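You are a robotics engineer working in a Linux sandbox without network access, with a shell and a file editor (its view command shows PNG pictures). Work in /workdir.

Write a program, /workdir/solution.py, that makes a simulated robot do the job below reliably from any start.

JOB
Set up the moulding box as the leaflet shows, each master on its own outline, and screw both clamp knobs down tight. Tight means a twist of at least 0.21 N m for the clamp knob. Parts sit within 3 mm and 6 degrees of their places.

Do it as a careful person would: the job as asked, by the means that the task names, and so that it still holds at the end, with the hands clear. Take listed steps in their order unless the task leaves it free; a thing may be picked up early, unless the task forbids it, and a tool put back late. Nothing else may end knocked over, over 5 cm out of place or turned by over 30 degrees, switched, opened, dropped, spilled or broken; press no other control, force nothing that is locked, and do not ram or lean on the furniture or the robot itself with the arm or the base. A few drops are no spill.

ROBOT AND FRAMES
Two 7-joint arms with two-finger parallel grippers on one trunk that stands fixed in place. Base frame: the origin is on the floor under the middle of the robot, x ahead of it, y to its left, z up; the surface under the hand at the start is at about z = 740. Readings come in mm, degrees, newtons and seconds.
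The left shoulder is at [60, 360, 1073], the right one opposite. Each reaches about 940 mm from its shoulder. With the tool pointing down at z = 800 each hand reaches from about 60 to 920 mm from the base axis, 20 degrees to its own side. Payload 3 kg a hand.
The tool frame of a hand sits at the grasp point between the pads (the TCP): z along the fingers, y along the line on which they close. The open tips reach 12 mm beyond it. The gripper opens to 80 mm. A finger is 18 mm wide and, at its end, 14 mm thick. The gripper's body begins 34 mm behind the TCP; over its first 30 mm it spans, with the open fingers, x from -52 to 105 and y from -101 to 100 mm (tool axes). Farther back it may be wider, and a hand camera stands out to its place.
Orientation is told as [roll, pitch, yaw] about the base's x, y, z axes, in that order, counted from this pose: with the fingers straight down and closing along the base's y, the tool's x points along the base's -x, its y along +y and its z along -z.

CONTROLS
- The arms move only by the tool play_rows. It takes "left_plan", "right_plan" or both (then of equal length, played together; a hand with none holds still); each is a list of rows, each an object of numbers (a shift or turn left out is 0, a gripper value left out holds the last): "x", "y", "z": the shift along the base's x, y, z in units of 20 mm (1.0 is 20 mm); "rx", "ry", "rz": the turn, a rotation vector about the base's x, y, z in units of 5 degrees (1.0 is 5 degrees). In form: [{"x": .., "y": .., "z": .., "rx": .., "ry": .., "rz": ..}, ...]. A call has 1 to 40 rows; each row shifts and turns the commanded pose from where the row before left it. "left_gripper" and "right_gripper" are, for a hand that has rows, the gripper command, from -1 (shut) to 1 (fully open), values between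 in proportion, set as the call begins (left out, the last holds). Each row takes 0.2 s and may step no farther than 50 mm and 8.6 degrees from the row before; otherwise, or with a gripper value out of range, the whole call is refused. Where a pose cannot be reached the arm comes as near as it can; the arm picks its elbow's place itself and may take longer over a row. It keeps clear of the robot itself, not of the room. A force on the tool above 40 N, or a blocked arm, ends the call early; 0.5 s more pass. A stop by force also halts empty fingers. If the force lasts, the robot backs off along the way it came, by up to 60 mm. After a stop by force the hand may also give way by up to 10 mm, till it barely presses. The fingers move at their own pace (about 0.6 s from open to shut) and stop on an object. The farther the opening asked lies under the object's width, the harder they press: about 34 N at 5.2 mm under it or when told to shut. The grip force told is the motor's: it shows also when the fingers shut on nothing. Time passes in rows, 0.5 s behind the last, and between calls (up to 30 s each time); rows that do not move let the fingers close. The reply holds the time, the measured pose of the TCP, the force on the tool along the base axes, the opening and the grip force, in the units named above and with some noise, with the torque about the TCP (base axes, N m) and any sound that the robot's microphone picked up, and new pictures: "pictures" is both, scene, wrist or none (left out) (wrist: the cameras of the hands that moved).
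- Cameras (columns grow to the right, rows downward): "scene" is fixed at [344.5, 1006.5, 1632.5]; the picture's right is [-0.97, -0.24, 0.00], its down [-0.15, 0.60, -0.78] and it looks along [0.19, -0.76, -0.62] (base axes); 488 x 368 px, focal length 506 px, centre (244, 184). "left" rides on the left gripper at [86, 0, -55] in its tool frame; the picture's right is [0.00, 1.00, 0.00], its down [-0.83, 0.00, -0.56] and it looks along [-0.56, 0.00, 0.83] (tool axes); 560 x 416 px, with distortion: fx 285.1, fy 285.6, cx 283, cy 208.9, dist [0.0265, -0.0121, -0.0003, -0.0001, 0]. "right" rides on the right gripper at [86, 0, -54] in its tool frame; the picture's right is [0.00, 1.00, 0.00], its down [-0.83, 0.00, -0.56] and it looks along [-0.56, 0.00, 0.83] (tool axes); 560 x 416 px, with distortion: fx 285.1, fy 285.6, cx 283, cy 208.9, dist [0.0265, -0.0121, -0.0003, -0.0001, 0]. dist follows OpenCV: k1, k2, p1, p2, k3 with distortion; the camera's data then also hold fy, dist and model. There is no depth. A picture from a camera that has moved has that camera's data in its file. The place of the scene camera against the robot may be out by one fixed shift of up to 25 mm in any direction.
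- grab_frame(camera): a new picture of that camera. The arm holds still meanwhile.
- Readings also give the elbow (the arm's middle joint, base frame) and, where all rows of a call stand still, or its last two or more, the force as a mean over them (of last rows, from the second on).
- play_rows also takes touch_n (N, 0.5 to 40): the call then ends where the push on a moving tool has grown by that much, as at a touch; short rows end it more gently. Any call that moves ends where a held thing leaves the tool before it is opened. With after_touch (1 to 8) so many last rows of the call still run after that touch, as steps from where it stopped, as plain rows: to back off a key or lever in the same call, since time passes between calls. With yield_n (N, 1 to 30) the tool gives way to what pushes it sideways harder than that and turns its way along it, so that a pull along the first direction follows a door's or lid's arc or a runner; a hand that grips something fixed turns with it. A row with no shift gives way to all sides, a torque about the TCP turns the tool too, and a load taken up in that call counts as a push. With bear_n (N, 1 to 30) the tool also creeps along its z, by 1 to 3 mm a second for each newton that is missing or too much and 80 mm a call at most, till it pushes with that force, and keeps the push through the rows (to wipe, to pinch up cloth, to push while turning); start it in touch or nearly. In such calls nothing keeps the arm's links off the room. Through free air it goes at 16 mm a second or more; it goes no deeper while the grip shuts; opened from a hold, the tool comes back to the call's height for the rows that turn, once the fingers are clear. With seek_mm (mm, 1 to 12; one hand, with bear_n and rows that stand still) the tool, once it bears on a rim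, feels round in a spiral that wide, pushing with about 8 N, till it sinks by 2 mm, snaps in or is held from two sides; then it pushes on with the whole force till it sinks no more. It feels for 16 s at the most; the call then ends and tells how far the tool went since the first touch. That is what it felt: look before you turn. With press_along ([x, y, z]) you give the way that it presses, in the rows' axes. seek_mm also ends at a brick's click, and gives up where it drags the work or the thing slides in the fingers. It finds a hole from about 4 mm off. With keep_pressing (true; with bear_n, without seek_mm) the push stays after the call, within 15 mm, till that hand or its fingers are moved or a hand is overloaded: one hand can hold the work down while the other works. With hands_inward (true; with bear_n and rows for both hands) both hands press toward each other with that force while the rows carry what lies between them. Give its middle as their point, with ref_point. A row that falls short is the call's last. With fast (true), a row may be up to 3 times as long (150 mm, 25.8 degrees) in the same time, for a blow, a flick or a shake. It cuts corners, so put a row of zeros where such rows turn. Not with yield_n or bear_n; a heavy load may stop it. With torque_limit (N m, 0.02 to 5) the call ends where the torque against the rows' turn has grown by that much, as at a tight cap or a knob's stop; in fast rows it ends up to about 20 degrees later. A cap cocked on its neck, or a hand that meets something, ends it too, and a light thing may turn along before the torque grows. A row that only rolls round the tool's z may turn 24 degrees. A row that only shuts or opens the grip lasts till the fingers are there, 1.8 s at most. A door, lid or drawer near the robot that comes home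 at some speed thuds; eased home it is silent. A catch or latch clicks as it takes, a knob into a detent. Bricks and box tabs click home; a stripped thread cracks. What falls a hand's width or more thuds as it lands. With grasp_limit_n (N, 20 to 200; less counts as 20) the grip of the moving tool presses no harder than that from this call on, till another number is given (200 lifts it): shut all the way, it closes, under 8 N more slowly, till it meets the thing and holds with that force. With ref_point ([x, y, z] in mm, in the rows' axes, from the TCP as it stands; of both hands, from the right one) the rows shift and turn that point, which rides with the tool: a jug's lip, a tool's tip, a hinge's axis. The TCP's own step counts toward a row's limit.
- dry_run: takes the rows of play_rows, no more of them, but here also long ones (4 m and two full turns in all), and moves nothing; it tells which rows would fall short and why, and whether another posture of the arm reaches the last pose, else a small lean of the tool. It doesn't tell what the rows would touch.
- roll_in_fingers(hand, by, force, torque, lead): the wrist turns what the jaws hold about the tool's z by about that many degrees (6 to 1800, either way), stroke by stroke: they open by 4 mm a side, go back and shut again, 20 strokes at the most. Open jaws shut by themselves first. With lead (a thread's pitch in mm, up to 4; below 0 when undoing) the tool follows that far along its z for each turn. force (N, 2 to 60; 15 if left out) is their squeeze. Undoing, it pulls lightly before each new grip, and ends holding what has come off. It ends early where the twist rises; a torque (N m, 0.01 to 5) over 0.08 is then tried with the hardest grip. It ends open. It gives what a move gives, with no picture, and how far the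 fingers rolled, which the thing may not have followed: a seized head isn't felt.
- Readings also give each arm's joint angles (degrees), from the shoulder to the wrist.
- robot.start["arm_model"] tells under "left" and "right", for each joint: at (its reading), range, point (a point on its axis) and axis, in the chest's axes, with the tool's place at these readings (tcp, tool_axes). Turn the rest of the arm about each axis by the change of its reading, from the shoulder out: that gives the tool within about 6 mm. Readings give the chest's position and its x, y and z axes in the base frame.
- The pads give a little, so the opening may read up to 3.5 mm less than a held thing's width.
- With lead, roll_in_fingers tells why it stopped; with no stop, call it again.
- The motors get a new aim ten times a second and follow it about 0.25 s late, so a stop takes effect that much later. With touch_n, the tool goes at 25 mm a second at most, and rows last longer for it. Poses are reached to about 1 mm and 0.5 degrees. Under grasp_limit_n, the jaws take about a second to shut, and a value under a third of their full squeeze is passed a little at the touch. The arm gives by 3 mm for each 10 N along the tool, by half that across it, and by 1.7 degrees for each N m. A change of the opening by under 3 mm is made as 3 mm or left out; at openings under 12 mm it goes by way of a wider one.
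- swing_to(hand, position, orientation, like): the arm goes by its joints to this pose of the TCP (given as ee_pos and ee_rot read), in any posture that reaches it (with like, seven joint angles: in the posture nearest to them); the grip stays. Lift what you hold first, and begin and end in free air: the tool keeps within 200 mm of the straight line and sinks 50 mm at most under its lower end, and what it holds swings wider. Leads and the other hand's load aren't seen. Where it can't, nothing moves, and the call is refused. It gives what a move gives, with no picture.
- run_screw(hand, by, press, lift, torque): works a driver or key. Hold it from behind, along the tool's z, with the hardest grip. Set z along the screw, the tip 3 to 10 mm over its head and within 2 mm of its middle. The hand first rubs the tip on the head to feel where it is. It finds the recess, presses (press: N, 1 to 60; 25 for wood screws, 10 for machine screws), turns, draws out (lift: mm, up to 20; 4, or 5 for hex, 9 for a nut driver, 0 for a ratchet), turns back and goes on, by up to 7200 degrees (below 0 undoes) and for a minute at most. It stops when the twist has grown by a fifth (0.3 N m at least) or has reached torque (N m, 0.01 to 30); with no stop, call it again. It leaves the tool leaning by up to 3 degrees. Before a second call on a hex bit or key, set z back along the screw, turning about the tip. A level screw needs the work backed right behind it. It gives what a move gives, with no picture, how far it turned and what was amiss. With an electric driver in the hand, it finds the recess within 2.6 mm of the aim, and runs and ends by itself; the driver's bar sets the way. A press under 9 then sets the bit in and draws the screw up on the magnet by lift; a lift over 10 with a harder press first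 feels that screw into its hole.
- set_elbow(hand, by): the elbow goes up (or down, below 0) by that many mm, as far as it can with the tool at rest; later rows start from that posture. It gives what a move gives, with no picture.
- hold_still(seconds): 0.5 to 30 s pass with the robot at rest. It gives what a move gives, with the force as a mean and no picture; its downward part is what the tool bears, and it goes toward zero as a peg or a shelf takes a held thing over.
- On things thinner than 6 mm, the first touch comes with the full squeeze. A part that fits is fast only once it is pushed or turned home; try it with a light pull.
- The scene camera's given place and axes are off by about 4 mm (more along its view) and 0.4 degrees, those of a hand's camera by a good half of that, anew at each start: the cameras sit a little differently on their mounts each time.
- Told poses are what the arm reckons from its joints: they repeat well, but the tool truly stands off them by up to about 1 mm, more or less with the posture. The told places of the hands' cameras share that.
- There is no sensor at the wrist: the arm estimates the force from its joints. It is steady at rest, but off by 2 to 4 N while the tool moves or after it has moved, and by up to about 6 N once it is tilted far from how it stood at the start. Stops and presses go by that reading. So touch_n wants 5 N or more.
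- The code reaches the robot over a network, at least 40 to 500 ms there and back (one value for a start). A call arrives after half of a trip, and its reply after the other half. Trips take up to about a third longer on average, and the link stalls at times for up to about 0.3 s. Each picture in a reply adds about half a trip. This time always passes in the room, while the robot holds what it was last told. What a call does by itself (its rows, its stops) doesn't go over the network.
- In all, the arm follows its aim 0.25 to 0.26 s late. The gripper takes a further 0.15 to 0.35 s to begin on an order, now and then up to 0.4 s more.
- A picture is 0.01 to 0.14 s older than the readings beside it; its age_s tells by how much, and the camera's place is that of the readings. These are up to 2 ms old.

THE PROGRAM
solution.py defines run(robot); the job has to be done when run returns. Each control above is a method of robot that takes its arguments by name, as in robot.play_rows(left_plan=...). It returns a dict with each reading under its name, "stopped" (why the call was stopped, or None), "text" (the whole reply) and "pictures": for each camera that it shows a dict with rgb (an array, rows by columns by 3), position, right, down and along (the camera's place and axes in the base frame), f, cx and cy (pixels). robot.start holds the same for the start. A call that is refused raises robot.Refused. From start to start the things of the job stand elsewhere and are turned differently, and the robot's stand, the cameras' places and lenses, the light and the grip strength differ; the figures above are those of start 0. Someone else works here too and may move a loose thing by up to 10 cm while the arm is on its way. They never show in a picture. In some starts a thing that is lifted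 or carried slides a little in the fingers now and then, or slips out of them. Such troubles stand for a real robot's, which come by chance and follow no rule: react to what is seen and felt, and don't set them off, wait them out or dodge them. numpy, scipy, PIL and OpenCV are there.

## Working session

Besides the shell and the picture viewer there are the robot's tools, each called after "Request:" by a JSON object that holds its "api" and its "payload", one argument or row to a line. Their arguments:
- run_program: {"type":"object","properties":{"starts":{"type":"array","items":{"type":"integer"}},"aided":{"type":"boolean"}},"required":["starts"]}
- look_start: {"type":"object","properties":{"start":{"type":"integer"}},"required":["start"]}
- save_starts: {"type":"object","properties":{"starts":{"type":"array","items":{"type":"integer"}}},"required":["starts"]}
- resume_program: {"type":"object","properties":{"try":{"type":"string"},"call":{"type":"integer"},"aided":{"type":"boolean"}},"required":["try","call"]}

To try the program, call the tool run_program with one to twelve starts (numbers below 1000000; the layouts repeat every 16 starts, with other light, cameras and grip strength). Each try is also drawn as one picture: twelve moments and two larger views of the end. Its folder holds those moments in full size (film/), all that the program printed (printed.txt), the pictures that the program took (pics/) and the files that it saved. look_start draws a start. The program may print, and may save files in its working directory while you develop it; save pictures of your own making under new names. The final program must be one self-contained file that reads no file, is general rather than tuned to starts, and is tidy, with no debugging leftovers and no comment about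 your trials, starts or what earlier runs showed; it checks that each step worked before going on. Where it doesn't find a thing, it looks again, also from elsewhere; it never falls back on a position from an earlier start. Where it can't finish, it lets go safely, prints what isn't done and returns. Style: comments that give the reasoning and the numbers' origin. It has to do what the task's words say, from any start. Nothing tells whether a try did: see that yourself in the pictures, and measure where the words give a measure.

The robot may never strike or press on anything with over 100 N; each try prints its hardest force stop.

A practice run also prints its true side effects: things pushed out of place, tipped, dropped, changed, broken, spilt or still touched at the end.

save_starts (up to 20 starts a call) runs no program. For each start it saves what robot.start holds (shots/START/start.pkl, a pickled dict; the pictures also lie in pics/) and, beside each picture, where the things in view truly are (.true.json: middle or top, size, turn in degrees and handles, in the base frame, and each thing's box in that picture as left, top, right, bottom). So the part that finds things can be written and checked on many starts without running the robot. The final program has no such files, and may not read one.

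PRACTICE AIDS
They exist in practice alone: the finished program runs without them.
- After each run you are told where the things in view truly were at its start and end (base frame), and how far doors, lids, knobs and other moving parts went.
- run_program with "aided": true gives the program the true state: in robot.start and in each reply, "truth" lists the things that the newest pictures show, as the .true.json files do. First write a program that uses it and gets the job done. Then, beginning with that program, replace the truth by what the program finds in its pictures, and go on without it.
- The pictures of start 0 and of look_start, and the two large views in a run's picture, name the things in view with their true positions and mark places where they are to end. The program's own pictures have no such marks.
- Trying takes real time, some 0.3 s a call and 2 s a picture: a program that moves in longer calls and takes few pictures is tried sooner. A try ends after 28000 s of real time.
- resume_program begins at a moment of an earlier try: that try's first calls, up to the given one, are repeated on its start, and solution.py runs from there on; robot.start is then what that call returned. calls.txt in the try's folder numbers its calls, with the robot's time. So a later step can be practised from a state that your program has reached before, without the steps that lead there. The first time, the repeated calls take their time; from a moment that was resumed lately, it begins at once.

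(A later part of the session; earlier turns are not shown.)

```bash
cd /workdir; cat src/d_arm.py; cat src/b_kit.py
```

```text
# ---------------------------------------------------------------- the arms

DOWN = np.diag([-1.0, 1.0, -1.0, 1.0])  # the tool's axes at roll, pitch and yaw 0
Posture = namedtuple("Posture", "wrist slack swivel bend twist")


def split_turn(pose):
    """A tool's orientation as a yaw, and a lean (rotation vector) that comes before it."""
    _, _, z, w = Rotation.from_matrix((pose @ DOWN)[:3, :3]).as_quat()
    yaw = np.degrees(2 * np.arctan2(z, w))
    return yaw, turn_between(DOWN, turn(z=-yaw) @ pose)


def tool_pose(position, yaw, lean=(0, 0, 0)):
    return shift(*position) @ turn(z=yaw) @ spin(lean) @ DOWN


def camera_pose(picture):
    left, _, right = np.linalg.svd(np.c_[picture["right"], picture["down"], picture["along"]])
    pose = shift(*picture["position"])
    pose[:3, :3] = left @ right
    return pose


class Load(Thing):
    """A part in the tool frame. taken: how it lay there when the fingers shut."""

    def __init__(self, shape, pose):
        super().__init__(shape, pose)
        self.taken = pose


class Link:
    """The robot, with its newest readings."""

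    def __init__(self, robot):
        self.robot, self.readings = robot, dict(robot.start)

    def call(self, control, **arguments):
        try:
            reply = getattr(self.robot, control)(**arguments)
        except self.robot.Refused as refusal:
            raise Trouble(f"{control} was refused: {refusal}") from refusal
        self.readings.update(reply)
        return reply


class Arm:
    """One arm with its gripper and its camera."""

    # From robot.start["arm_model"]: the lengths from shoulder to elbow to wrist,
    # the kink of the forearm's axis, and the wrist's place against the TCP.
    UPPER, LOWER, KINK = 326.6, 392.8, np.radians(12.1)
    WRIST_BACK, WRIST_OUT = 207.0, 88.0

    def __init__(self, link, hand):
        self.link, self.hand = link, hand
        self.side = 1 if hand == "left" else -1
        start = link.robot.start
        self.shoulder = np.add(start["arm_model"][hand]["point"][0], start["chest position"])
        self.mount = invert(self.pose) @ camera_pose(start["pictures"][hand])
        self.fix = np.eye(4)  # the camera's true place against its told one
        self.load = None  # what the fingers hold
        self.shunned = []  # poses at which something went wrong
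        # Out to its own side, clear of the work and of the other arm.
        self.home = tool_pose((380, 600 * self.side, TABLE + 290), 0)

    def reading(self, name):
        return self.link.readings[f"{self.hand}_{name}"]

    @property
    def pose(self):
        return shift(*self.reading("ee_pos")) @ turn(*self.reading("ee_rot")) @ DOWN

    @property
    def opening(self):
        return self.reading("width")

    def view(self, things):
        """A new picture of these known things, and of what else is there."""
        picture = self.link.call("grab_frame", camera=self.hand)["pictures"][self.hand]
        told = camera_pose(picture)
        tool = told @ invert(self.mount)
        load = [self.load.carried(tool)] if self.load else []
        return View(picture, told @ self.fix, tool, self.opening, things + load)

    def posture(self, pose):
        """The arm at this pose with its elbow up.

        slack: how much farther it could stretch. bend: the angle between
        forearm and tool. swivel and twist: the angles of the joints before and
        after that, from the middle of their ranges of +-164 degrees. The wrist
        lies in the plane of forearm and tool, which depends on the wrist in
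        turn: a few rounds settle that.
        """
        axis = pose[:3, 2]
        hub = pose[:3, 3] - self.WRIST_BACK * axis
        forearm, outward = unit(hub - self.shoulder), np.zeros(3)
        for _ in range(4):
            outward = unit(0.2 * outward + forearm - axis * (forearm @ axis))
            wrist = hub - self.WRIST_OUT * outward
            way = wrist - self.shoulder
            span = length(way)
            cosine = (span ** 2 + self.LOWER ** 2 - self.UPPER ** 2) / (2 * span * self.LOWER)
            rise = np.arcsin(way[2] / span) - np.arccos(min(cosine, 1)) - self.KINK
            forearm = unit(way * (1, 1, 0)) * np.cos(rise) + (0, 0, np.sin(rise))
        bend = np.degrees(np.arctan2(forearm @ outward, forearm @ axis))
        roll = np.degrees(np.arctan2(-outward @ pose[:3, 1], -outward @ pose[:3, 0]))
        swivel = np.degrees(np.arccos(unit(np.cross(forearm, axis)) @ unit(np.cross(UP, forearm))))
        return Posture(wrist, self.UPPER + self.LOWER - span, swivel, bend,
                       wrap(roll + 45 * self.side))

    def reaches(self, pose):
        """Within the arm's length and its joints' ranges, and with the wrist off the trunk."""
        wrist, slack, swivel, bend, twist = self.posture(pose)
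        return 1 < slack < 470 and swivel < 110 and bend > 12 and abs(twist) < 152 and wrist[0] > 230

    def bearing(self, point):
        """The direction from the shoulder to a point."""
        return np.degrees(np.arctan2(point[1] - self.shoulder[1], point[0] - self.shoulder[0]))

    def yaw(self, pose):
        """The tool's yaw, counted so that a change of it never passes the joint's stop."""
        rough = self.posture(pose).twist + self.bearing(pose[:3, 3]) - 45 * self.side
        return rough + wrap(split_turn(pose)[0] - rough)

    def line(self, start, goal, step):
        """Poses along the straight way, at most a step and 8 degrees apart."""
        ends = [np.r_[pose[:3, 3], self.yaw(pose), split_turn(pose)[1]] for pose in (start, goal)]
        change = ends[1] - ends[0]
        count = max(1, length(change[:3]) / step, (abs(change[3]) + length(change[4:])) / 8)
        return [tool_pose(at[:3], at[3], at[4:])
                for at in np.linspace(*ends, int(np.ceil(count)) + 1)[1:]]

    def play(self, rows, **options):
        reply = self.link.call("play_rows", **{f"{self.hand}_plan": rows}, **options)
        if self.load and ("left the tool" in (reply["stopped"] or "") or self.opening < 4):
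            raise Dropped(self)
        return reply

    def move(self, *corners, step=40, **options):
        """Go straight from corner to corner. Tells whether the last one was come to.

        The rows start from the measured pose, so the small lag that the arm
        rests with drops out of a move that goes on in the same direction.
        """
        poses = [self.pose]
        for corner in corners:
            if len(poses) > 1:  # the arm lags: a row at rest keeps it from cutting the corner
                poses.append(poses[-1])
            poses += self.line(poses[-1], corner, step)
        rows = [dict(zip(("x", "y", "z", "rx", "ry", "rz"), map(float, np.r_[
            (b[:3, 3] - a[:3, 3]) / 20, turn_between(a, b) / 5])))
            for a, b in zip(poses, poses[1:])]
        stopped = any(self.play(rows[first:first + 40], **options)["stopped"]
                      for first in range(0, len(rows), 40))
        return not stopped and max(apart(self.pose, poses[-1])) < 5

    def rise(self, height, step=12):
        return self.move(shift(z=height) @ self.pose, step=step)

    def feel(self, *corners):
        """Go slowly till something is touched. Tells how far short of the last corner that was."""
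        self.move(*corners, step=2, touch_n=8)  # 8 N: twice the error of the force in motion
        return apart(self.pose, corners[-1])[0]

    def rub(self, way):
        """Press the load down with 10 N while it goes this way, or else round in a spiral."""
        if length(way):
            rows = [dict(zip("xyz", map(float, way / 8 / 20)))] * 8 + [{}] * 4
            self.play(rows, bear_n=10, press_along=[0, 0, -1])
        else:
            self.play([{}] * 5, bear_n=10, press_along=[0, 0, -1], seek_mm=4)

    def grip(self, opening):
        """Open the fingers to so many mm; 0 shuts them with full force."""
        self.play([{}], **{f"{self.hand}_gripper": float(np.clip(opening / 40 - 1, -1, 1))})

    def raise_elbow(self):
        """The elbow drifts sideways as the arm works; posture() needs it at the top."""
        joints = self.reading("joint angles")
        if abs(joints[2]) > 15 and abs(joints[1]) > 15:
            self.link.call("set_elbow", hand=self.hand, by=300)

    @property
    def wound_up(self):
        """Passing the upright, the upper arm may turn half round, and then soon meets a stop."""
        return abs(self.reading("joint angles")[2]) > 90

    def unwind(self, way_home):
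        """Go home, where there is room to swing, and take a posture like that of the start."""
        self.move(*way_home, step=30)
        if apart(self.pose, self.home)[0] < 100:
            self.link.call("swing_to", hand=self.hand, position=self.home[:3, 3].tolist(),
                           orientation=[0, 0, 0],
                           like=list(self.link.robot.start[f"{self.hand}_joint angles"]))


class Dropped(Trouble):
    """What a hand held has slipped out of it."""

    def __init__(self, arm):
        super().__init__(f"the {arm.load.shape.name} slipped out of the fingers")
        self.thing, arm.load = arm.load.carried(arm.pose), None
# ---------------------------------------------------------------- the kit
# All sizes were measured in rectified close-up pictures of the kit. Each
# shape stands upright in its own frame, with the origin under its middle.


def traced(text):
    return np.array([pair.split(",") for pair in text.split()], float)


# The outlines painted on the board, each about its key. A master is 0.2 mm
# smaller all round than its outline.
OUTLINES = {
    "frog": traced("""
        22.2,0.1 21.2,3.0 15.2,8.5 12.3,14.4 10.4,16.5 8.5,17.3 6.0,17.6 3.2,16.5 0.3,14.7
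        -2.2,14.6 -6.4,16.8 -9.1,17.0 -11.3,16.3 -12.8,14.9 -13.6,13.3 -14.7,8.6 -16.2,6.7
        -19.8,3.8 -21.0,2.5 -22.2,-0.3 -22.3,-3.7 -20.6,-7.7 -18.6,-10.0 -16.1,-12.0
        -13.0,-13.5 -8.3,-14.9 -3.0,-15.5 0.3,-15.5 6.3,-14.9 12.4,-13.2 17.6,-10.6
        19.9,-8.5 21.7,-5.7 22.4,-2.8"""),
    "heart": traced("""
        17.3,14.4 12.7,15.3 8.5,15.0 5.0,13.7 1.5,11.0 -0.3,10.6 -5.3,13.6 -7.8,14.2
        -11.2,14.5 -14.8,13.8 -16.9,12.9 -19.3,11.2 -20.7,9.9 -22.4,6.3 -22.8,3.5
        -21.8,-0.7 -19.0,-4.9 -13.2,-10.6 -1.4,-20.2 0.1,-20.8 1.9,-20.2 14.0,-9.8
        17.5,-6.0 20.1,-2.2 22.0,3.5 21.7,8.8 20.0,11.9"""),
    "butterfly": traced("""
        -20.5,11.3 -21.6,8.9 -21.8,6.9 -20.4,2.9 -18.0,-0.1 -12.0,-3.0 -11.8,-4.3
        -15.4,-6.9 -16.7,-9.4 -16.8,-12.4 -15.5,-14.7 -13.0,-16.4 -10.5,-16.9 -7.9,-16.2
        -5.7,-15.0 -3.1,-12.6 -0.9,-11.7 2.2,-11.9 6.9,-14.4 10.1,-15.3 12.6,-14.9
        14.4,-13.9 16.2,-11.5 16.4,-9.0 15.4,-6.9 12.0,-5.0 12.0,-3.8 16.8,-2.2 19.0,-0.4
        21.6,3.1 22.7,6.8 22.2,9.0 21.0,11.0 19.3,12.4 16.8,13.3 13.8,13.2 8.1,11.5
        4.4,12.8 1.8,9.8 0.1,9.1 -1.9,9.5 -4.1,12.9 -8.0,11.8 -12.2,13.5 -14.8,14.1
        -17.8,13.5"""),
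}
KEY_X = {"frog": -54.0, "heart": 0.0, "butterfly": 54.0}
BOARD_TOP, GROOVE_FLOOR = 19.0, 14.0
LONG_GROOVE_Y, END_GROOVE_X, GROOVE_HALF = 39.0, 88.5, 5.8
WALL_HEIGHT = 44.0
STUD_X, STUD_TOP = 118.0, 84.0
HEEL_X, HEEL_TOP = 140.0, 58.0  # the post under a strap's heel, level with the walls
STRAP_HOLE_X, STRAP_HEIGHT = 2.0, 10.0  # its hole for the stud; its nose points to -x
KNOB_TIGHT = HEEL_TOP + STRAP_HEIGHT  # the height of a knob that is screwed down,
KNOB_LOOSE = KNOB_TIGHT + 7.5  # and of one that rests on the start of the thread


class Shape:
    """The model of one kind of thing.

    symmetry: the turn about z after which it is the same again.
    marks: (rings, the colour within or None) for outlines on its top.
    underside: points within and around a mark that only its underside has.
    """

    def __init__(self, name, colour, solids, symmetry=360, marks=(), underside=(), spacing=0.8):
        self.name, self.colour, self.solids = name, colour, solids
        self.symmetry, self.underside = symmetry, underside
        self.twins = [turn(z=yaw) for yaw in range(0, 360, symmetry)]
        self.corners = np.vstack([rings.reshape(-1, 3) for rings in solids])
        self.bounds = np.stack([self.corners.min(0), self.corners.max(0)], 1)
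        self.middle = self.bounds.mean(1)
        self.radius = np.linalg.norm(self.corners - self.middle, axis=1).max()
        self.edges = edge_points(solids, spacing)
        self.skin = np.vstack([skin_points(rings) for rings in solids])
        self.boxes = np.array([np.c_[rings.min((0, 1)), rings.max((0, 1))] for rings in solids])
        self.marks = [(*along_lines(np.vstack(rings), np.vstack(
            [np.roll(ring, -1, 0) for ring in rings]), spacing), within) for rings, within in marks]


def master(name, shoulder, top, bevel, relief):
    """A master, with a relief on top and the dark 17 x 9 pocket for its key underneath."""
    body = loft(inset(OUTLINES[name], 0.2), (0, 0), (shoulder, 0), (top, bevel))
    pocket = [(x, y, 0) for x in (-6, -3, 0, 3, 6) for y in (-2.5, 0, 2.5)]
    rim = [(x, y, 0) for x in (-8, -4, 0, 4, 8) for y in (-7, 7)]
    return Shape(name + " master", "ochre", [body, prism(circle(6), top, relief)],
                 underside=(np.array(pocket), np.array(rim)))


def wall(name, colour, half, notch_x, notch_up):
    """A wall 10 thick with two half-lap notches, 11.6 wide, eased at the mouth."""
    profile = [(-half, 0), (half, 0), (half, WALL_HEIGHT)]
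    for x in (notch_x, -notch_x):
        profile += [(x + 7.3, WALL_HEIGHT), (x + 5.8, WALL_HEIGHT - 2), (x + 5.8, 21.5),
                    (x - 5.8, 21.5), (x - 5.8, WALL_HEIGHT - 2), (x - 7.3, WALL_HEIGHT)]
    profile = np.array(profile + [(-half, WALL_HEIGHT)], float)
    stand = turn(x=90) if notch_up else shift(z=WALL_HEIGHT) @ turn(x=-90)
    solid = loft(profile, (-5, 0.7), (-4.3, 0), (4.3, 0), (5, 0.7), pose=stand)
    return Shape(name, colour, [solid], 180)


def knob():
    """A black grip with six lobes on a brass hub."""
    grip = loft(circle(15, lobes=1, corners=48), (5, 0.7), (5.7, 0), (16, 0), (17, 1))
    hub, rim = prism(circle(6.5), 0, 5)[0], prism(circle(12), 0, 5)[1]
    return Shape("clamp knob", "black", [grip, prism(circle(9), 0, 5)], 60, underside=(hub, rim))


def board():
    """The plate with its rounded corners, its white outlines and the rims of its grooves."""
    def mirrored(quarter):
        return np.vstack([quarter, quarter[::-1] * (-1, 1), -quarter, quarter[::-1] * (1, -1)])

    def on_top(outline):
        return prism(outline, 0, BOARD_TOP)[1]

    plate = mirrored(circle(6, corners=16)[:5] + (154, 64))
    x0, x1 = END_GROOVE_X - GROOVE_HALF, END_GROOVE_X + GROOVE_HALF
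    y0, y1 = LONG_GROOVE_Y - GROOVE_HALF, LONG_GROOVE_Y + GROOVE_HALF
    rims = [rectangle(-x0, x0, -y0, y0), mirrored(np.array(
        [(x1, y0), (106, y0), (106, y1), (x1, y1), (x1, 56), (x0, 56), (x0, y1)]))]
    paint = [OUTLINES[name] + (x, 0) for name, x in KEY_X.items()]
    return Shape("board", "slate", [loft(plate, (0, 0), (BOARD_TOP - 1, 0), (BOARD_TOP, 1))],
                 marks=[(list(map(on_top, paint)), "paint"), (list(map(on_top, rims)), None)],
                 spacing=1.5)


FROG = master("frog", 15, 16.5, 1, 17.7)
HEART = master("heart", 16.8, 17.8, 0.8, 18.5)
BUTTERFLY = master("butterfly", 14, 16, 1.4, 18.5)
MASTERS = (FROG, HEART, BUTTERFLY)
LONG_WALL = wall("long wall", "white", 105, END_GROOVE_X, True)
END_WALL = wall("end wall", "blue", 55, LONG_GROOVE_Y, False)
WALLS = (LONG_WALL, END_WALL)
STRAP = Shape("clamp strap", "red", [loft(
    traced("34,-13 34,13 -18,13 -34,8 -34,-8 -18,-13"),
    (0, 0.6), (0.6, 0), (STRAP_HEIGHT - 0.6, 0), (STRAP_HEIGHT, 0.6))])
KNOB = knob()
BOARD = board()
POSTS = Shape("posts", None, [
    prism(circle(radius, side * x), BOARD_TOP, top) for side in (-1, 1)
    for radius, x, top in ((4, STUD_X, STUD_TOP), (8, HEEL_X, HEEL_TOP),
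                           (3, HEEL_X, HEEL_TOP + 9))], spacing=4)
# An A3 sheet that leans back by 27 degrees over a flat foot; the origin is on its lower edge.
LEAFLET = Shape("leaflet", "paper", [
    loft(rectangle(-210, 210, 0, 297), (-2, 0), (0, 0), pose=turn(x=63)),
    prism(rectangle(-210, 210, 2, 193), 0, 2)], spacing=3)


class Thing:
    """A shape at a pose."""

    def __init__(self, shape, pose):
        self.shape, self.pose = shape, pose

    @property
    def middle(self):
        return moved(self.pose, self.shape.middle)

    @property
    def corners(self):
        return moved(self.pose, self.shape.corners)

    @property
    def solids(self):
        return [moved(self.pose, rings) for rings in self.shape.solids]

    def carried(self, pose):
        """The same thing, given that its own pose is told in this frame."""
        return Thing(self.shape, pose @ self.pose)
```

```bash
cd /workdir; cat src/c_vision.py
```

```text
# ---------------------------------------------------------------- seeing

# sharp: the share of the outline in view at which the picture has an edge.
# score: the same, counted only as far as the colours are right too.
# shown: how many pixels of the outline are in view.
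Fit = namedtuple("Fit", "pose sharp score shown")
# How far a fit may shift a pose along x, y and z and turn it about them.
ON_A_FLAT = (20, 20, 0.01, 0.01, 0.01, 20)
ANY_WAY = (8, 8, 8, 12, 12, 12)


def finger_solids(opening):
    """The two fingers in the tool frame, a little larger than they are."""
    side = traced("0,-7.5 10,-24 10,-34 27,-34 27,-24 15,-7 15,12.5 0,12.5")
    return [np.array([np.c_[np.full(len(side), x), sign * (side[:, 0] + opening / 2),
                            side[:, 1]] for x in (-10.5, 10.5)]) for sign in (-1, 1)]


def sample(image, pixels):
    pixels = pixels.astype(np.float32)
    return cv2.remap(image, pixels[..., 0], pixels[..., 1], cv2.INTER_LINEAR)


def fill_solids(mask, projected, scale=1, corner=0):
    """Draw the silhouettes of solids, given as rings of pixels, into a mask."""
    for rings in projected:
        rings = np.clip((rings - corner) * scale * 16, -1e6, 1e6).round().astype(np.int32)
        for ring in rings:
            cv2.fillPoly(mask, [ring], 1, shift=4)
        beside = np.roll(rings, -1, 1)
        sides = np.stack([rings[:-1], beside[:-1], beside[1:], rings[1:]], 2)
        for side in sides.reshape(-1, 4, 2):
            cv2.fillConvexPoly(mask, side, 1, shift=4)
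    return mask


def colour_maps(image, table):
    """For each colour of the kit: how much each pixel is like it, from 0 to 1.

    Logarithms of colour ratios do not change with the shade, and taking them
    against the table's wood removes the cast of the light and of the camera.
    """
    log = np.log(cv2.GaussianBlur(image, (0, 0), 0.6) + 4)
    red, yellow, light = log[..., 0] - log[..., 1], log[..., 1] - log[..., 2], log.mean(2)
    wood = table & (red > 0.02) & (yellow > 0.08)
    if wood.mean() > 0.005:
        red, yellow, light = (v - np.median(v[wood]) for v in (red, yellow, light))
    else:  # no table in view: take the wood as it mostly looks
        red, yellow, light = red - 0.17, yellow - 0.33, light - 4.85
    # Wood, greys and ochre all lie on the line red = 0.45 * yellow.
    scarlet = ramp(red - 0.45 * yellow, 0.1, 0.45)
    blue = ramp(-red - yellow, 0.8, 1.1)
    ochre = ramp(yellow, 0.06, 0.28) * (1 - scarlet)
    pale = ramp(-yellow, 0.06, 0.3) * (1 - scarlet)
    grey = pale * (1 - blue)
    # Black plastic that mirrors a lamp is nearly as light as the wood.
    dark = 0.55 * ramp(-light, -0.2, 0.05) + 0.45 * ramp(-light, 0.45, 0.85)
    return {"red": scarlet, "blue": blue, "ochre": ochre,
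            "paper": ramp(pale, 0.05, 0.55),  # in a warm light it is only half as pale
            "white": grey * ramp(light, -0.65, 0.1),
            "black": np.maximum(grey * dark, (1 - blue) * (1 - scarlet) * ramp(-light, 0.85, 1.3)),
            "slate": np.maximum(pale, np.maximum(ochre, scarlet)),
            "paint": ramp(light, -0.6, 0.7),
            "wood": ramp(red + yellow, -0.42, -0.28) * ramp(light, -1.0, -0.6)}


class View:
    """One picture of a hand's camera, freed of distortion. things: what is known to be there."""

    def __init__(self, picture, camera, tool, opening, things):
        self.camera, self.tool = camera, tool
        self.focal = np.array([picture["f"], picture.get("fy", picture["f"])])
        self.centre = np.array([picture["cx"], picture["cy"]])
        matrix = np.diag([*self.focal, 1.0])
        matrix[:2, 2] = self.centre
        self.size = picture["rgb"].shape[:2]
        maps = cv2.initUndistortRectifyMap(
            matrix, np.array(picture.get("dist", np.zeros(5)), float), None, matrix,
            self.size[::-1], cv2.CV_32FC1)
        self.image = np.clip(cv2.remap(picture["rgb"].astype(np.float32), *maps,
                                       cv2.INTER_CUBIC, borderMode=cv2.BORDER_REPLICATE), 0, 255)
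        border = np.ones(self.size, np.uint8)
        border[2:-2, 2:-2] = 0
        self.blind = cv2.remap(border, *maps, cv2.INTER_NEAREST, borderValue=1)
        self.blind |= self.mask([moved(tool, rings) for rings in finger_solids(opening)], 3)
        # The table's top reaches at least this far, and is bare where nothing is known to stand.
        rows, columns = np.indices(self.size)
        rays = np.dstack([(np.dstack([columns, rows]) - self.centre) / self.focal,
                          np.ones(self.size)]) @ camera[:3, :3].T
        x, y, _ = (camera[:3, 3] + rays * (camera[2, 3] - TABLE)
                   / np.maximum(-rays[..., 2:], 1e-3)).transpose(2, 0, 1)
        table = (x > 400) & (x < 950) & (y > -450) & (y < 600) & (self.clear_of(things) > 0)
        self.colours = colour_maps(self.image, table)

    def seen_from(self, camera):
        """The same picture, with its camera taken to be elsewhere."""
        view = copy.copy(self)
        view.camera = camera
        return view

    def pixels(self, points, camera=None):
        seen = moved(invert(self.camera if camera is None else camera), points)
        return seen[..., :2] / np.maximum(seen[..., 2:], 5) * self.focal + self.centre

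    def mask(self, solids, margin=0):
        mask = fill_solids(np.zeros(self.size, np.uint8), map(self.pixels, solids))
        return cv2.dilate(mask, np.ones((2 * margin + 1,) * 2, np.uint8))

    def clear_of(self, things, above=0.0):
        """1 where the picture shows neither the fingers nor what these things have above a height.

        The camera looks down, so only what is higher than a thing can hide it.
        """
        solids = [np.maximum(rings, (-np.inf, -np.inf, above)) for thing in things
                  for rings in thing.solids if rings[..., 2].max() > above]
        return (1 - (self.blind | self.mask(solids, 2))).astype(np.float32)


def contour(view, shape, pose):
    """The shape's edge points that lie on its silhouette, and their outward normals."""
    points, steps = shape.edges
    at = view.pixels(moved(pose, points))
    along = view.pixels(moved(pose, points + steps)) - at
    size = np.linalg.norm(along, axis=1) + 1e-9
    normal = along[:, ::-1] * (1, -1) / size[:, None]
    within = (at > 2).all(1) & (at < np.array(view.size[::-1]) - 3).all(1)
    if not within.any():
        return points[:0], normal[:0], size[:0]
    # Drawn four times finer, the silhouette tells an outer edge from one just inside it.
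    corner = at[within].min(0) - 2
    width, height = ((at[within].max(0) + 2 - corner) * 4).astype(int) + 1
    mask = fill_solids(np.zeros((height, width), np.uint8),
                       [view.pixels(moved(pose, rings)) for rings in shape.solids], 4, corner)
    probes = (at[within] - corner + 0.4 * np.array([normal[within], -normal[within]])) * 4
    ahead, behind = mask[probes[..., 1].round().astype(int), probes[..., 0].round().astype(int)]
    sign = np.zeros(len(points))
    sign[within] = behind.astype(float) - ahead
    return points[sign != 0], (normal * sign[:, None])[sign != 0], size[sign != 0]


def mark_contour(view, points, steps, pose):
    """The same for outlines that are drawn on a shape."""
    along = view.pixels(moved(pose, points + steps)) - view.pixels(moved(pose, points))
    size = np.linalg.norm(along, axis=1) + 1e-9
    return points, along[:, ::-1] * (-1, 1) / size[:, None], size


def hidden(view, points, things):
    """Which points lie behind one of these things, each taken as boxes 1 mm larger."""
    covered = np.zeros(len(points), bool)
    for thing in things:
        inward = invert(thing.pose)
        eye = moved(inward, view.camera[:3, 3])
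        rays = moved(inward, points) - eye + 1e-9
        before = 1 - 3 / np.linalg.norm(rays, axis=1)  # what a point just touches hides nothing
        for box in thing.shape.boxes:
            crossings = (box + (-1, 1) - eye[:, None]) / rays[..., None]
            enter, leave = crossings.min(2).max(1), crossings.max(2).min(1)
            covered |= (enter < leave) & (leave > 0) & (enter < before)
    return covered


# For each point of a contour: the match in the picture, the pixels that the point stands
# for, how much of an edge is there, how far the colours agree, and the colour within.
Matches = namedtuple("Matches", "points normals targets sizes steps contrasts insides")


def match_edges(view, thing, among, reach):
    """Look across each visible edge of the model for the edge in the picture.

    The sharpest step within reach pixels wins, counted the more as the
    shape's own colour lies inside of it and another colour outside.
    """
    shape, pose = thing.shape, thing.pose
    groups = [(*contour(view, shape, pose), shape.colour)]
    groups += [(*mark_contour(view, points, steps, pose), colour)
               for points, steps, colour in shape.marks]
    offsets = np.arange(-reach - 2, reach + 2.01, 0.5)
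    clear = (1 - view.blind).astype(np.float32)
    found = [Matches(np.zeros((0, 3)), np.zeros((0, 2)), *np.zeros((5, 0)))]
    for points, normals, sizes, colour in groups:
        if len(points) == 0:
            continue
        at = view.pixels(moved(pose, points))
        lines = at[:, None] + offsets[:, None] * normals[:, None]
        free, rgb = sample(clear, lines), sample(view.image, lines)
        step = np.linalg.norm(rgb[:, 6:-2] - rgb[:, 2:-6], axis=2)
        if colour:
            like = sample(view.colours[colour], lines)
            inside, contrast = like[:, :-8], np.clip(like[:, :-8] - like[:, 8:], 0, 1)
        else:
            inside, contrast = np.ones(step.shape), np.full(step.shape, 0.15)
        merit = step * (0.08 + contrast) * free[:, :-8] * free[:, 8:]
        merit *= np.exp(-0.5 * (offsets[4:-4] / reach) ** 2)
        rows, best = np.arange(len(at)), np.clip(merit.argmax(1), 1, step.shape[1] - 2)
        # The colour only picks the edge. Its place is the peak of the plain step.
        best += np.argmax([step[rows, best + i] for i in (-1, 0, 1)], 0) - 1
        best = np.clip(best, 1, step.shape[1] - 2)
        before, peak, after = (step[rows, best + i] for i in (-1, 0, 1))
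        fraction = (before - after) / (2 * np.minimum(before - 2 * peak + after, -1e-3))
        offset = offsets[4:-4][best] + 0.5 * np.clip(fraction, -1, 1)
        middle = len(offsets) // 2
        keep = free[:, middle - 4:middle + 5].min(1) > 0.99
        keep[keep] = ~hidden(view, moved(pose, points[keep]), among)
        found.append(Matches(*(values[keep] for values in (
            points, normals, (at * normals).sum(1) + offset, sizes, ramp(peak, 4, 20),
            ramp(contrast[rows, best], -0.15, 0.35), inside[rows, best]))))
    return Matches(*map(np.concatenate, zip(*found)))


def match_model(view, model, pose, among, reach):
    """The same for several things that are fixed to each other, in their common frame."""
    things = [part.carried(pose) for part in model]
    found = []
    for part, thing in zip(model, things):
        others = [other for other in things if other is not thing] + among
        matches = match_edges(view, thing, others, reach)
        found.append(matches._replace(points=moved(part.pose, matches.points)))
    return Matches(*map(np.concatenate, zip(*found)))


def misses(view, matches, pose, camera=None):
    """How many pixels each model edge lies off its match."""
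    pixels = view.pixels(moved(pose, matches.points), camera)
    return (pixels * matches.normals).sum(1) - matches.targets


def align(views, model, among, arrange, spreads, reaches):
    """Robust least squares on the edges, for unknowns with the given prior spreads.

    arrange(unknowns, view) gives the model's pose and the camera's.
    """
    spreads = np.array(spreads, float)
    unknowns = np.zeros(len(spreads))
    for reach in reaches:
        matched = []
        for view in views:
            pose, camera = arrange(unknowns, view)
            matched.append((view, match_model(view.seen_from(camera), model, pose, among, reach)))

        def errors(values):
            return np.concatenate([misses(view, matches, *arrange(values, view))
                                   for view, matches in matched])

        # Edge errors are about half a pixel, and alike over some 12 pixels of contour.
        trust = np.concatenate([m.sizes * m.steps * m.contrasts for _, m in matched]) / 12 / 0.25
        first = errors(unknowns)
        slopes = np.array([errors(unknowns + 0.01 * one) - first
                           for one in np.eye(len(spreads))]).T / 0.01
        step = np.zeros(len(spreads))
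        for scale in (1.0, 0.6, 0.4, 0.3):
            weight = trust / (1 + ((first + slopes @ step) / (scale * reach)) ** 2) ** 2
            step = -np.linalg.solve(
                slopes.T @ (slopes * weight[:, None]) + np.diag(spreads ** -2),
                slopes.T @ (weight * first) + unknowns / spreads ** 2)
        unknowns = unknowns + step
    return unknowns


def judge(views, model, pose, among):
    """How well the pictures bear out a model's pose."""
    sharp = agreed = inside = 0.0
    shown = 20.0  # a scrap of contour proves little
    for view in views:
        matches = match_model(view, model, pose, among, 3)
        hits = matches.sizes * matches.steps * ramp(np.abs(misses(view, matches, pose)), 2.2, 0.8)
        sharp += hits.sum()
        agreed += hits @ matches.contrasts
        inside += matches.sizes @ matches.insides
        shown += matches.sizes.sum()
    agreed *= ramp(inside / shown, 0.15, 0.55)
    return Fit(pose, sharp / shown, agreed / shown, shown)


def fit(views, thing, among, spreads=ON_A_FLAT, axes=np.eye(4), reaches=(6, 4, 3, 2, 2), riders=()):
    """Refine a thing's pose. The spreads say how far it may shift and turn in the given axes.

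    among: what may hide it. riders: what is fixed to it, in its own frame.
    """
    model = [Thing(thing.shape, np.eye(4)), *riders]
    pivot = axes.copy()
    pivot[:3, 3] = thing.middle
    rest = invert(pivot) @ thing.pose
    unknowns = align(views, model, among,
                     lambda six, view: (pivot @ nudge(six) @ rest, view.camera), spreads, reaches)
    return judge(views, model, pivot @ nudge(unknowns) @ rest, among)


def best_of(fits, by="score"):
    return max(fits, key=lambda found: getattr(found, by), default=Fit(None, 0.0, 0.0, 0.0))


def fit_upright(views, thing, among):
    """The fit on the table. A wall's long edges fit anywhere along it, so it is slid about."""
    found = fit(views, thing, among)
    if thing.shape in WALLS and found.sharp > 0.5:
        slid = best_of((judge(views, [Thing(thing.shape, np.eye(4))], found.pose @ shift(x), among)
                        for x in range(-45, 46, 3)), "sharp")
        return fit(views, Thing(thing.shape, slid.pose), among)
    return found


def right_side_up(views, thing):
    """From 1 down to 0.3, as the faces in view lack the underside's mark or have it wrongly."""
    shape, pose = thing.shape, thing.pose
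    agreed, weight = 0.02, 0.02
    for view in views if shape.underside else ():
        facing = unit(view.camera[:3, 3] - thing.middle) @ pose[:3, 2]
        spots = [view.pixels(moved(pose, points * (1, 1, 0) + (0, 0, shape.bounds[2, 1])
                                   if facing > 0 else points)) for points in shape.underside]
        within, around = (np.log(np.median(sample(view.image, at[None])[0], 0) + 8) for at in spots)
        marked = ramp(np.abs(within - around)[:2].max(), 0.15, 0.35)
        shown = ramp(abs(facing), 0.25, 0.6) * sample(view.clear_of([]), np.vstack(spots)[None]).min()
        agreed += shown * (1 - marked if facing > 0 else marked)
        weight += shown
    return 0.3 + 0.7 * agreed / weight


def grid_within(outline, cell):
    """The x and y of a grid over a convex outline, and 1 where it is within."""
    corner = outline.min(0)
    x, y = np.meshgrid(*map(np.arange, corner, outline.max(0), (cell, cell)))
    within = cv2.fillConvexPoly(np.zeros(x.shape, np.float32),
                                ((outline - corner) / cell).round().astype(np.int32), 1)
    return x, y, within


def find_table(views):
    """The outline of the table as far as the arms get: the rectangle that is mostly wood."""
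    x, y, _ = grid_within(rectangle(300, 1020, -700, 720), 6)
    total, weight = np.zeros((2, *x.shape), np.float32)
    for view in views:
        at = view.pixels(np.dstack([x, y, np.full(x.shape, TABLE)]))
        shown = sample(view.clear_of([]), at)
        total += shown * sample(view.colours["wood"], at)
        weight += shown
    wood = cv2.erode((total > 0.6 * np.maximum(weight, 0.5)).astype(np.uint8), np.ones((2, 2)))
    if wood.mean() < 0.15:
        raise Trouble("the table is not to be seen")
    patches = cv2.connectedComponents(wood, connectivity=4)[1]  # a gap parts it from the next table
    wood = patches == np.bincount(patches[wood > 0]).argmax()
    xs, ys = (values[counts > 0.3 * counts.max()]
              for values, counts in ((x[0], wood.sum(0)), (y[:, 0], wood.sum(1))))
    return rectangle(xs.min(), xs.max(), ys.min(), ys.max())


def footprint_peaks(views, clears, shape, region, cell, count, possible=lambda pose: True):
    """Rough poses for a shape that stands upright on the table, at so many possible places.

    Only over its footprint has a thing its colour both when the picture is
    laid on the plane of its foot and when it is laid on that of its top. That
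    map is correlated with the footprint, turned step by step.
    """
    solids = shape.solids
    bottom, top = TABLE + solids[0][..., 2].min(), TABLE + solids[0][..., 2].max()
    x, y, within = grid_within(region, cell)
    total, weight = np.zeros((2, *x.shape), np.float32)
    for view, clear in zip(views, clears):
        levels = [view.pixels(np.dstack([x, y, np.full(x.shape, z)]))
                  for z in np.linspace(0.9 * bottom + 0.1 * top, top - 1, 3)]
        shown = np.min([sample(clear, at) for at in levels], 0)
        total += shown * np.min([sample(view.colours[shape.colour], at) for at in levels], 0)
        weight += shown
    evidence = within * total / np.maximum(weight, 0.5)
    half = int((shape.radius + 10) / cell) + 1
    steps = int(shape.symmetry / min(10, 280 / shape.radius))  # the ends move by 5 mm a step
    yaws = np.linspace(0, shape.symmetry, steps, endpoint=False)
    rim = cv2.getStructuringElement(cv2.MORPH_ELLIPSE, (2 * int(6 / cell) + 1,) * 2)
    scores = []
    for yaw in yaws:
        flat = [moved(turn(z=yaw), rings)[..., :2] / cell for rings in solids]
        foot = fill_solids(np.zeros((2 * half + 1,) * 2, np.uint8), flat, corner=-half)
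        around = cv2.dilate(foot, rim) - foot
        kernel = (foot / foot.sum() - around / around.sum()).astype(np.float32)
        scores.append(cv2.filter2D(evidence, -1, kernel, borderType=cv2.BORDER_CONSTANT))
    scores = np.array(scores)
    best = scores.max(0)
    places = np.argwhere((best == maximum_filter(best, 2 * int(12 / cell) + 1)) & (best > 0.06))
    found, near = [], int(4 / cell) + 1
    for i, j in places[np.argsort(-best[tuple(places.T)])]:
        i, j = max(i - near, 0), max(j - near, 0)
        patch = scores[:, i:i + 2 * near + 1, j:j + 2 * near + 1]
        by_yaw = patch.max((1, 2))
        peaks = np.flatnonzero((by_yaw == maximum_filter(by_yaw, 3, mode="wrap"))
                               & (by_yaw > 0.7 * by_yaw.max()))
        poses = []
        for k in peaks[np.argsort(-by_yaw[peaks])[:4]]:
            at = tuple(np.add((i, j), np.unravel_index(patch[k].argmax(), patch[k].shape)))
            poses.append(shift(x[at], y[at], TABLE) @ turn(z=yaws[k]))
        if any(map(possible, poses)):
            found.append(filter(possible, poses))
        if len(found) == count:
            break
    return list(itertools.chain(*found))


def best_views(views, thing, among, count=3):
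    """The few views that show a thing largest and most from above."""
    def worth(view):
        points = thing.corners
        ray = view.camera[:3, 3] - thing.middle
        shown = sample(view.clear_of([]), view.pixels(points)[None])[0] * ~hidden(view, points, among)
        return shown.mean() ** 2 * ray[2] ** 2 / length(ray) ** 3

    worths = np.array(list(map(worth, views)))
    return [views[i] for i in np.argsort(-worths)[:count] if worths[i] >= 0.4 * worths.max()]


def colour_spots(views, clears, shape, region, count):
    """Points, best first, that have the shape's colour from whichever side they are seen."""
    cell = 4.0
    x, y, within = grid_within(region, cell)
    heights = TABLE + np.arange(5, 90, 8.0)
    grid = np.array([np.dstack([x, y, np.full(x.shape, z)]) for z in heights])
    total, weight = np.zeros((2, *grid.shape[:3]), np.float32)
    for view, clear in zip(views, clears):
        at = view.pixels(grid).reshape(-1, grid.shape[2], 2)
        shown = sample(clear, at).reshape(total.shape)
        total += shown * sample(view.colours[shape.colour], at).reshape(total.shape)
        weight += shown
    # What one view alone shows counts less, and things rather lie low than high.
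    evidence = (total / (weight + 0.5)) ** 3 * np.linspace(1, 0.6, len(heights))[:, None, None]
    blur = min(shape.radius / 2, 25) / cell
    evidence = gaussian_filter(evidence * within, (0.7, blur, blur), mode="nearest")
    best = evidence.max(0)
    places = np.argwhere((best == maximum_filter(best, int(shape.radius * 2 / cell)))
                         & (best > 0.01))
    return [grid[evidence[:, i, j].argmax(), i, j]
            for i, j in places[np.argsort(-best[tuple(places.T)])[:count]]]


def any_pose(views, clears, shape, spot, among):
    """The pose of a part that lies at this spot in whichever way.

    A random search finds poses whose silhouettes cover much of the part's
    colour and little else. The edges then decide between those and their
    half turns, which have much the same silhouettes.
    """
    rng = np.random.default_rng(0)
    hull = shape.corners - shape.middle
    gains = [cv2.resize((2 * view.colours[shape.colour] - 0.9) * clear, None, fx=0.5, fy=0.5,
                        interpolation=cv2.INTER_AREA)
             * length(view.camera[:3, 3] - spot) ** 2 for view, clear in zip(views, clears)]

    def rate(middles, turns):
        points = hull @ turns.as_matrix().transpose(0, 2, 1)
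        middles[:, 2] = np.maximum(middles[:, 2], TABLE - points[..., 2].min(1))
        scores = np.zeros(len(middles))
        for view, gain in zip(views, gains):
            at = np.clip(view.pixels(points + middles[:, None]) / 2 - 0.25, -999, 999)
            for i, outline in enumerate((at * 16).astype(np.int32)):
                mask = cv2.fillConvexPoly(np.zeros(gain.shape, np.uint8),
                                          cv2.convexHull(outline), 1, shift=4)
                scores[i] += cv2.mean(gain, mask)[0] * cv2.countNonZero(mask)
        return scores

    turns = Rotation.from_quat(rng.normal(size=(800, 4)))
    middles = spot + rng.normal(0, shape.radius / 8, (800, 3))
    climbed = []
    for first in np.argsort(-rate(middles, turns))[:12]:
        middle, rotation = middles[first], turns[first]
        for scale in np.geomspace(1, 0.06, 14):
            steps = scale * rng.normal(size=(20, 6)) * (rng.random((20, 6)) < 0.5)
            steps[0] = 0
            tried = middle + steps[:, :3] * (5 + shape.radius / 8)
            spun = rotation * Rotation.from_rotvec(steps[:, 3:] * 15 / np.sqrt((hull ** 2).max(0)))
            scores = rate(tried, spun)
            middle, rotation = tried[scores.argmax()], spun[scores.argmax()]
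        climbed.append((scores.max(), shift(*middle) @ spin(rotation.as_rotvec(degrees=True))))
    starts = []
    for _, pose in sorted(climbed, key=lambda entry: -entry[0]):
        for half_turn in (np.eye(4), turn(x=180), turn(y=180), turn(z=180)):
            start = pose @ half_turn @ shift(*-shape.middle)
            if not any(np.less(apart(start @ twin, other), (8, 12)).all()
                       for other in starts for twin in shape.twins):
                starts.append(start)
    fits = [fit(views, Thing(shape, start), among, ANY_WAY, reaches=(8, 5, 3))
            for start in starts[:20]]
    best = max(fits, key=lambda found: found.score * right_side_up(views, Thing(shape, found.pose)))
    return fit(views, Thing(shape, best.pose), among, ANY_WAY)


def find_leaflet(views, board):
    """The pose of the leaflet: paper above its lower edge, and wood before and beside it.

    Without the wood beside it, the grey wall behind the table would pass for it.
    It stands behind the board, which is as pale as paper and is left out.
    """
    across = np.linspace(-200, 200, 9)
    on_sheet = moved(turn(x=63), [(x, up, 0) for x in across for up in (6, 25, 90)])
    before = [(x, y, 0) for x in across for y in (-7, -18)]
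    beside = [(side * x, y, 0) for side in (-1, 1) for x in (222, 240, 260) for y in (0, 15, 30)]
    x, y = np.meshgrid(np.arange(700, 1100, 5.0), np.arange(-400, 500, 10.0))
    clears = [view.clear_of([board]) for view in views]
    guesses = []
    for yaw in range(-120, -59, 3):  # it faces the robot
        feet = np.c_[x.ravel(), y.ravel(), np.full(x.size, TABLE)]
        feet = feet[moved(turn(z=-yaw), feet - board.middle)[:, 1] > 60]
        score = np.zeros(len(feet))
        for points, sign in ((on_sheet, 1), (before, -1), (beside, -1)):
            total, weight = np.zeros((2, len(feet), len(points)), np.float32)
            for view, clear in zip(views, clears):
                at = view.pixels(feet[:, None] + moved(turn(z=yaw), points))
                shown = sample(clear, at)
                total += shown * sample(view.colours["paper"], at)
                weight += shown
            score += sign * ((total + 0.05) / (weight + 0.1)).mean(1)
        guesses.append((score.max(), shift(*feet[score.argmax()]) @ turn(z=yaw)))
    fits = [(score, fit(views, Thing(LEAFLET, pose), [board], reaches=(10, 6, 4, 3)))
            for score, pose in sorted(guesses, key=lambda guess: -guess[0])[:4]]
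    score, found = max(fits, key=lambda entry: entry[0] * entry[1].score)
    print("  leaflet", found.pose[:2, 3].round(), round(heading(found.pose)), "%.2f" % score, np.round(found[1:3], 2))  # DEBUG
    if score * found.score < 0.05:  # the true place gives 0.2 and more
        raise Trouble("the leaflet is not to be seen")
    return found.pose
```

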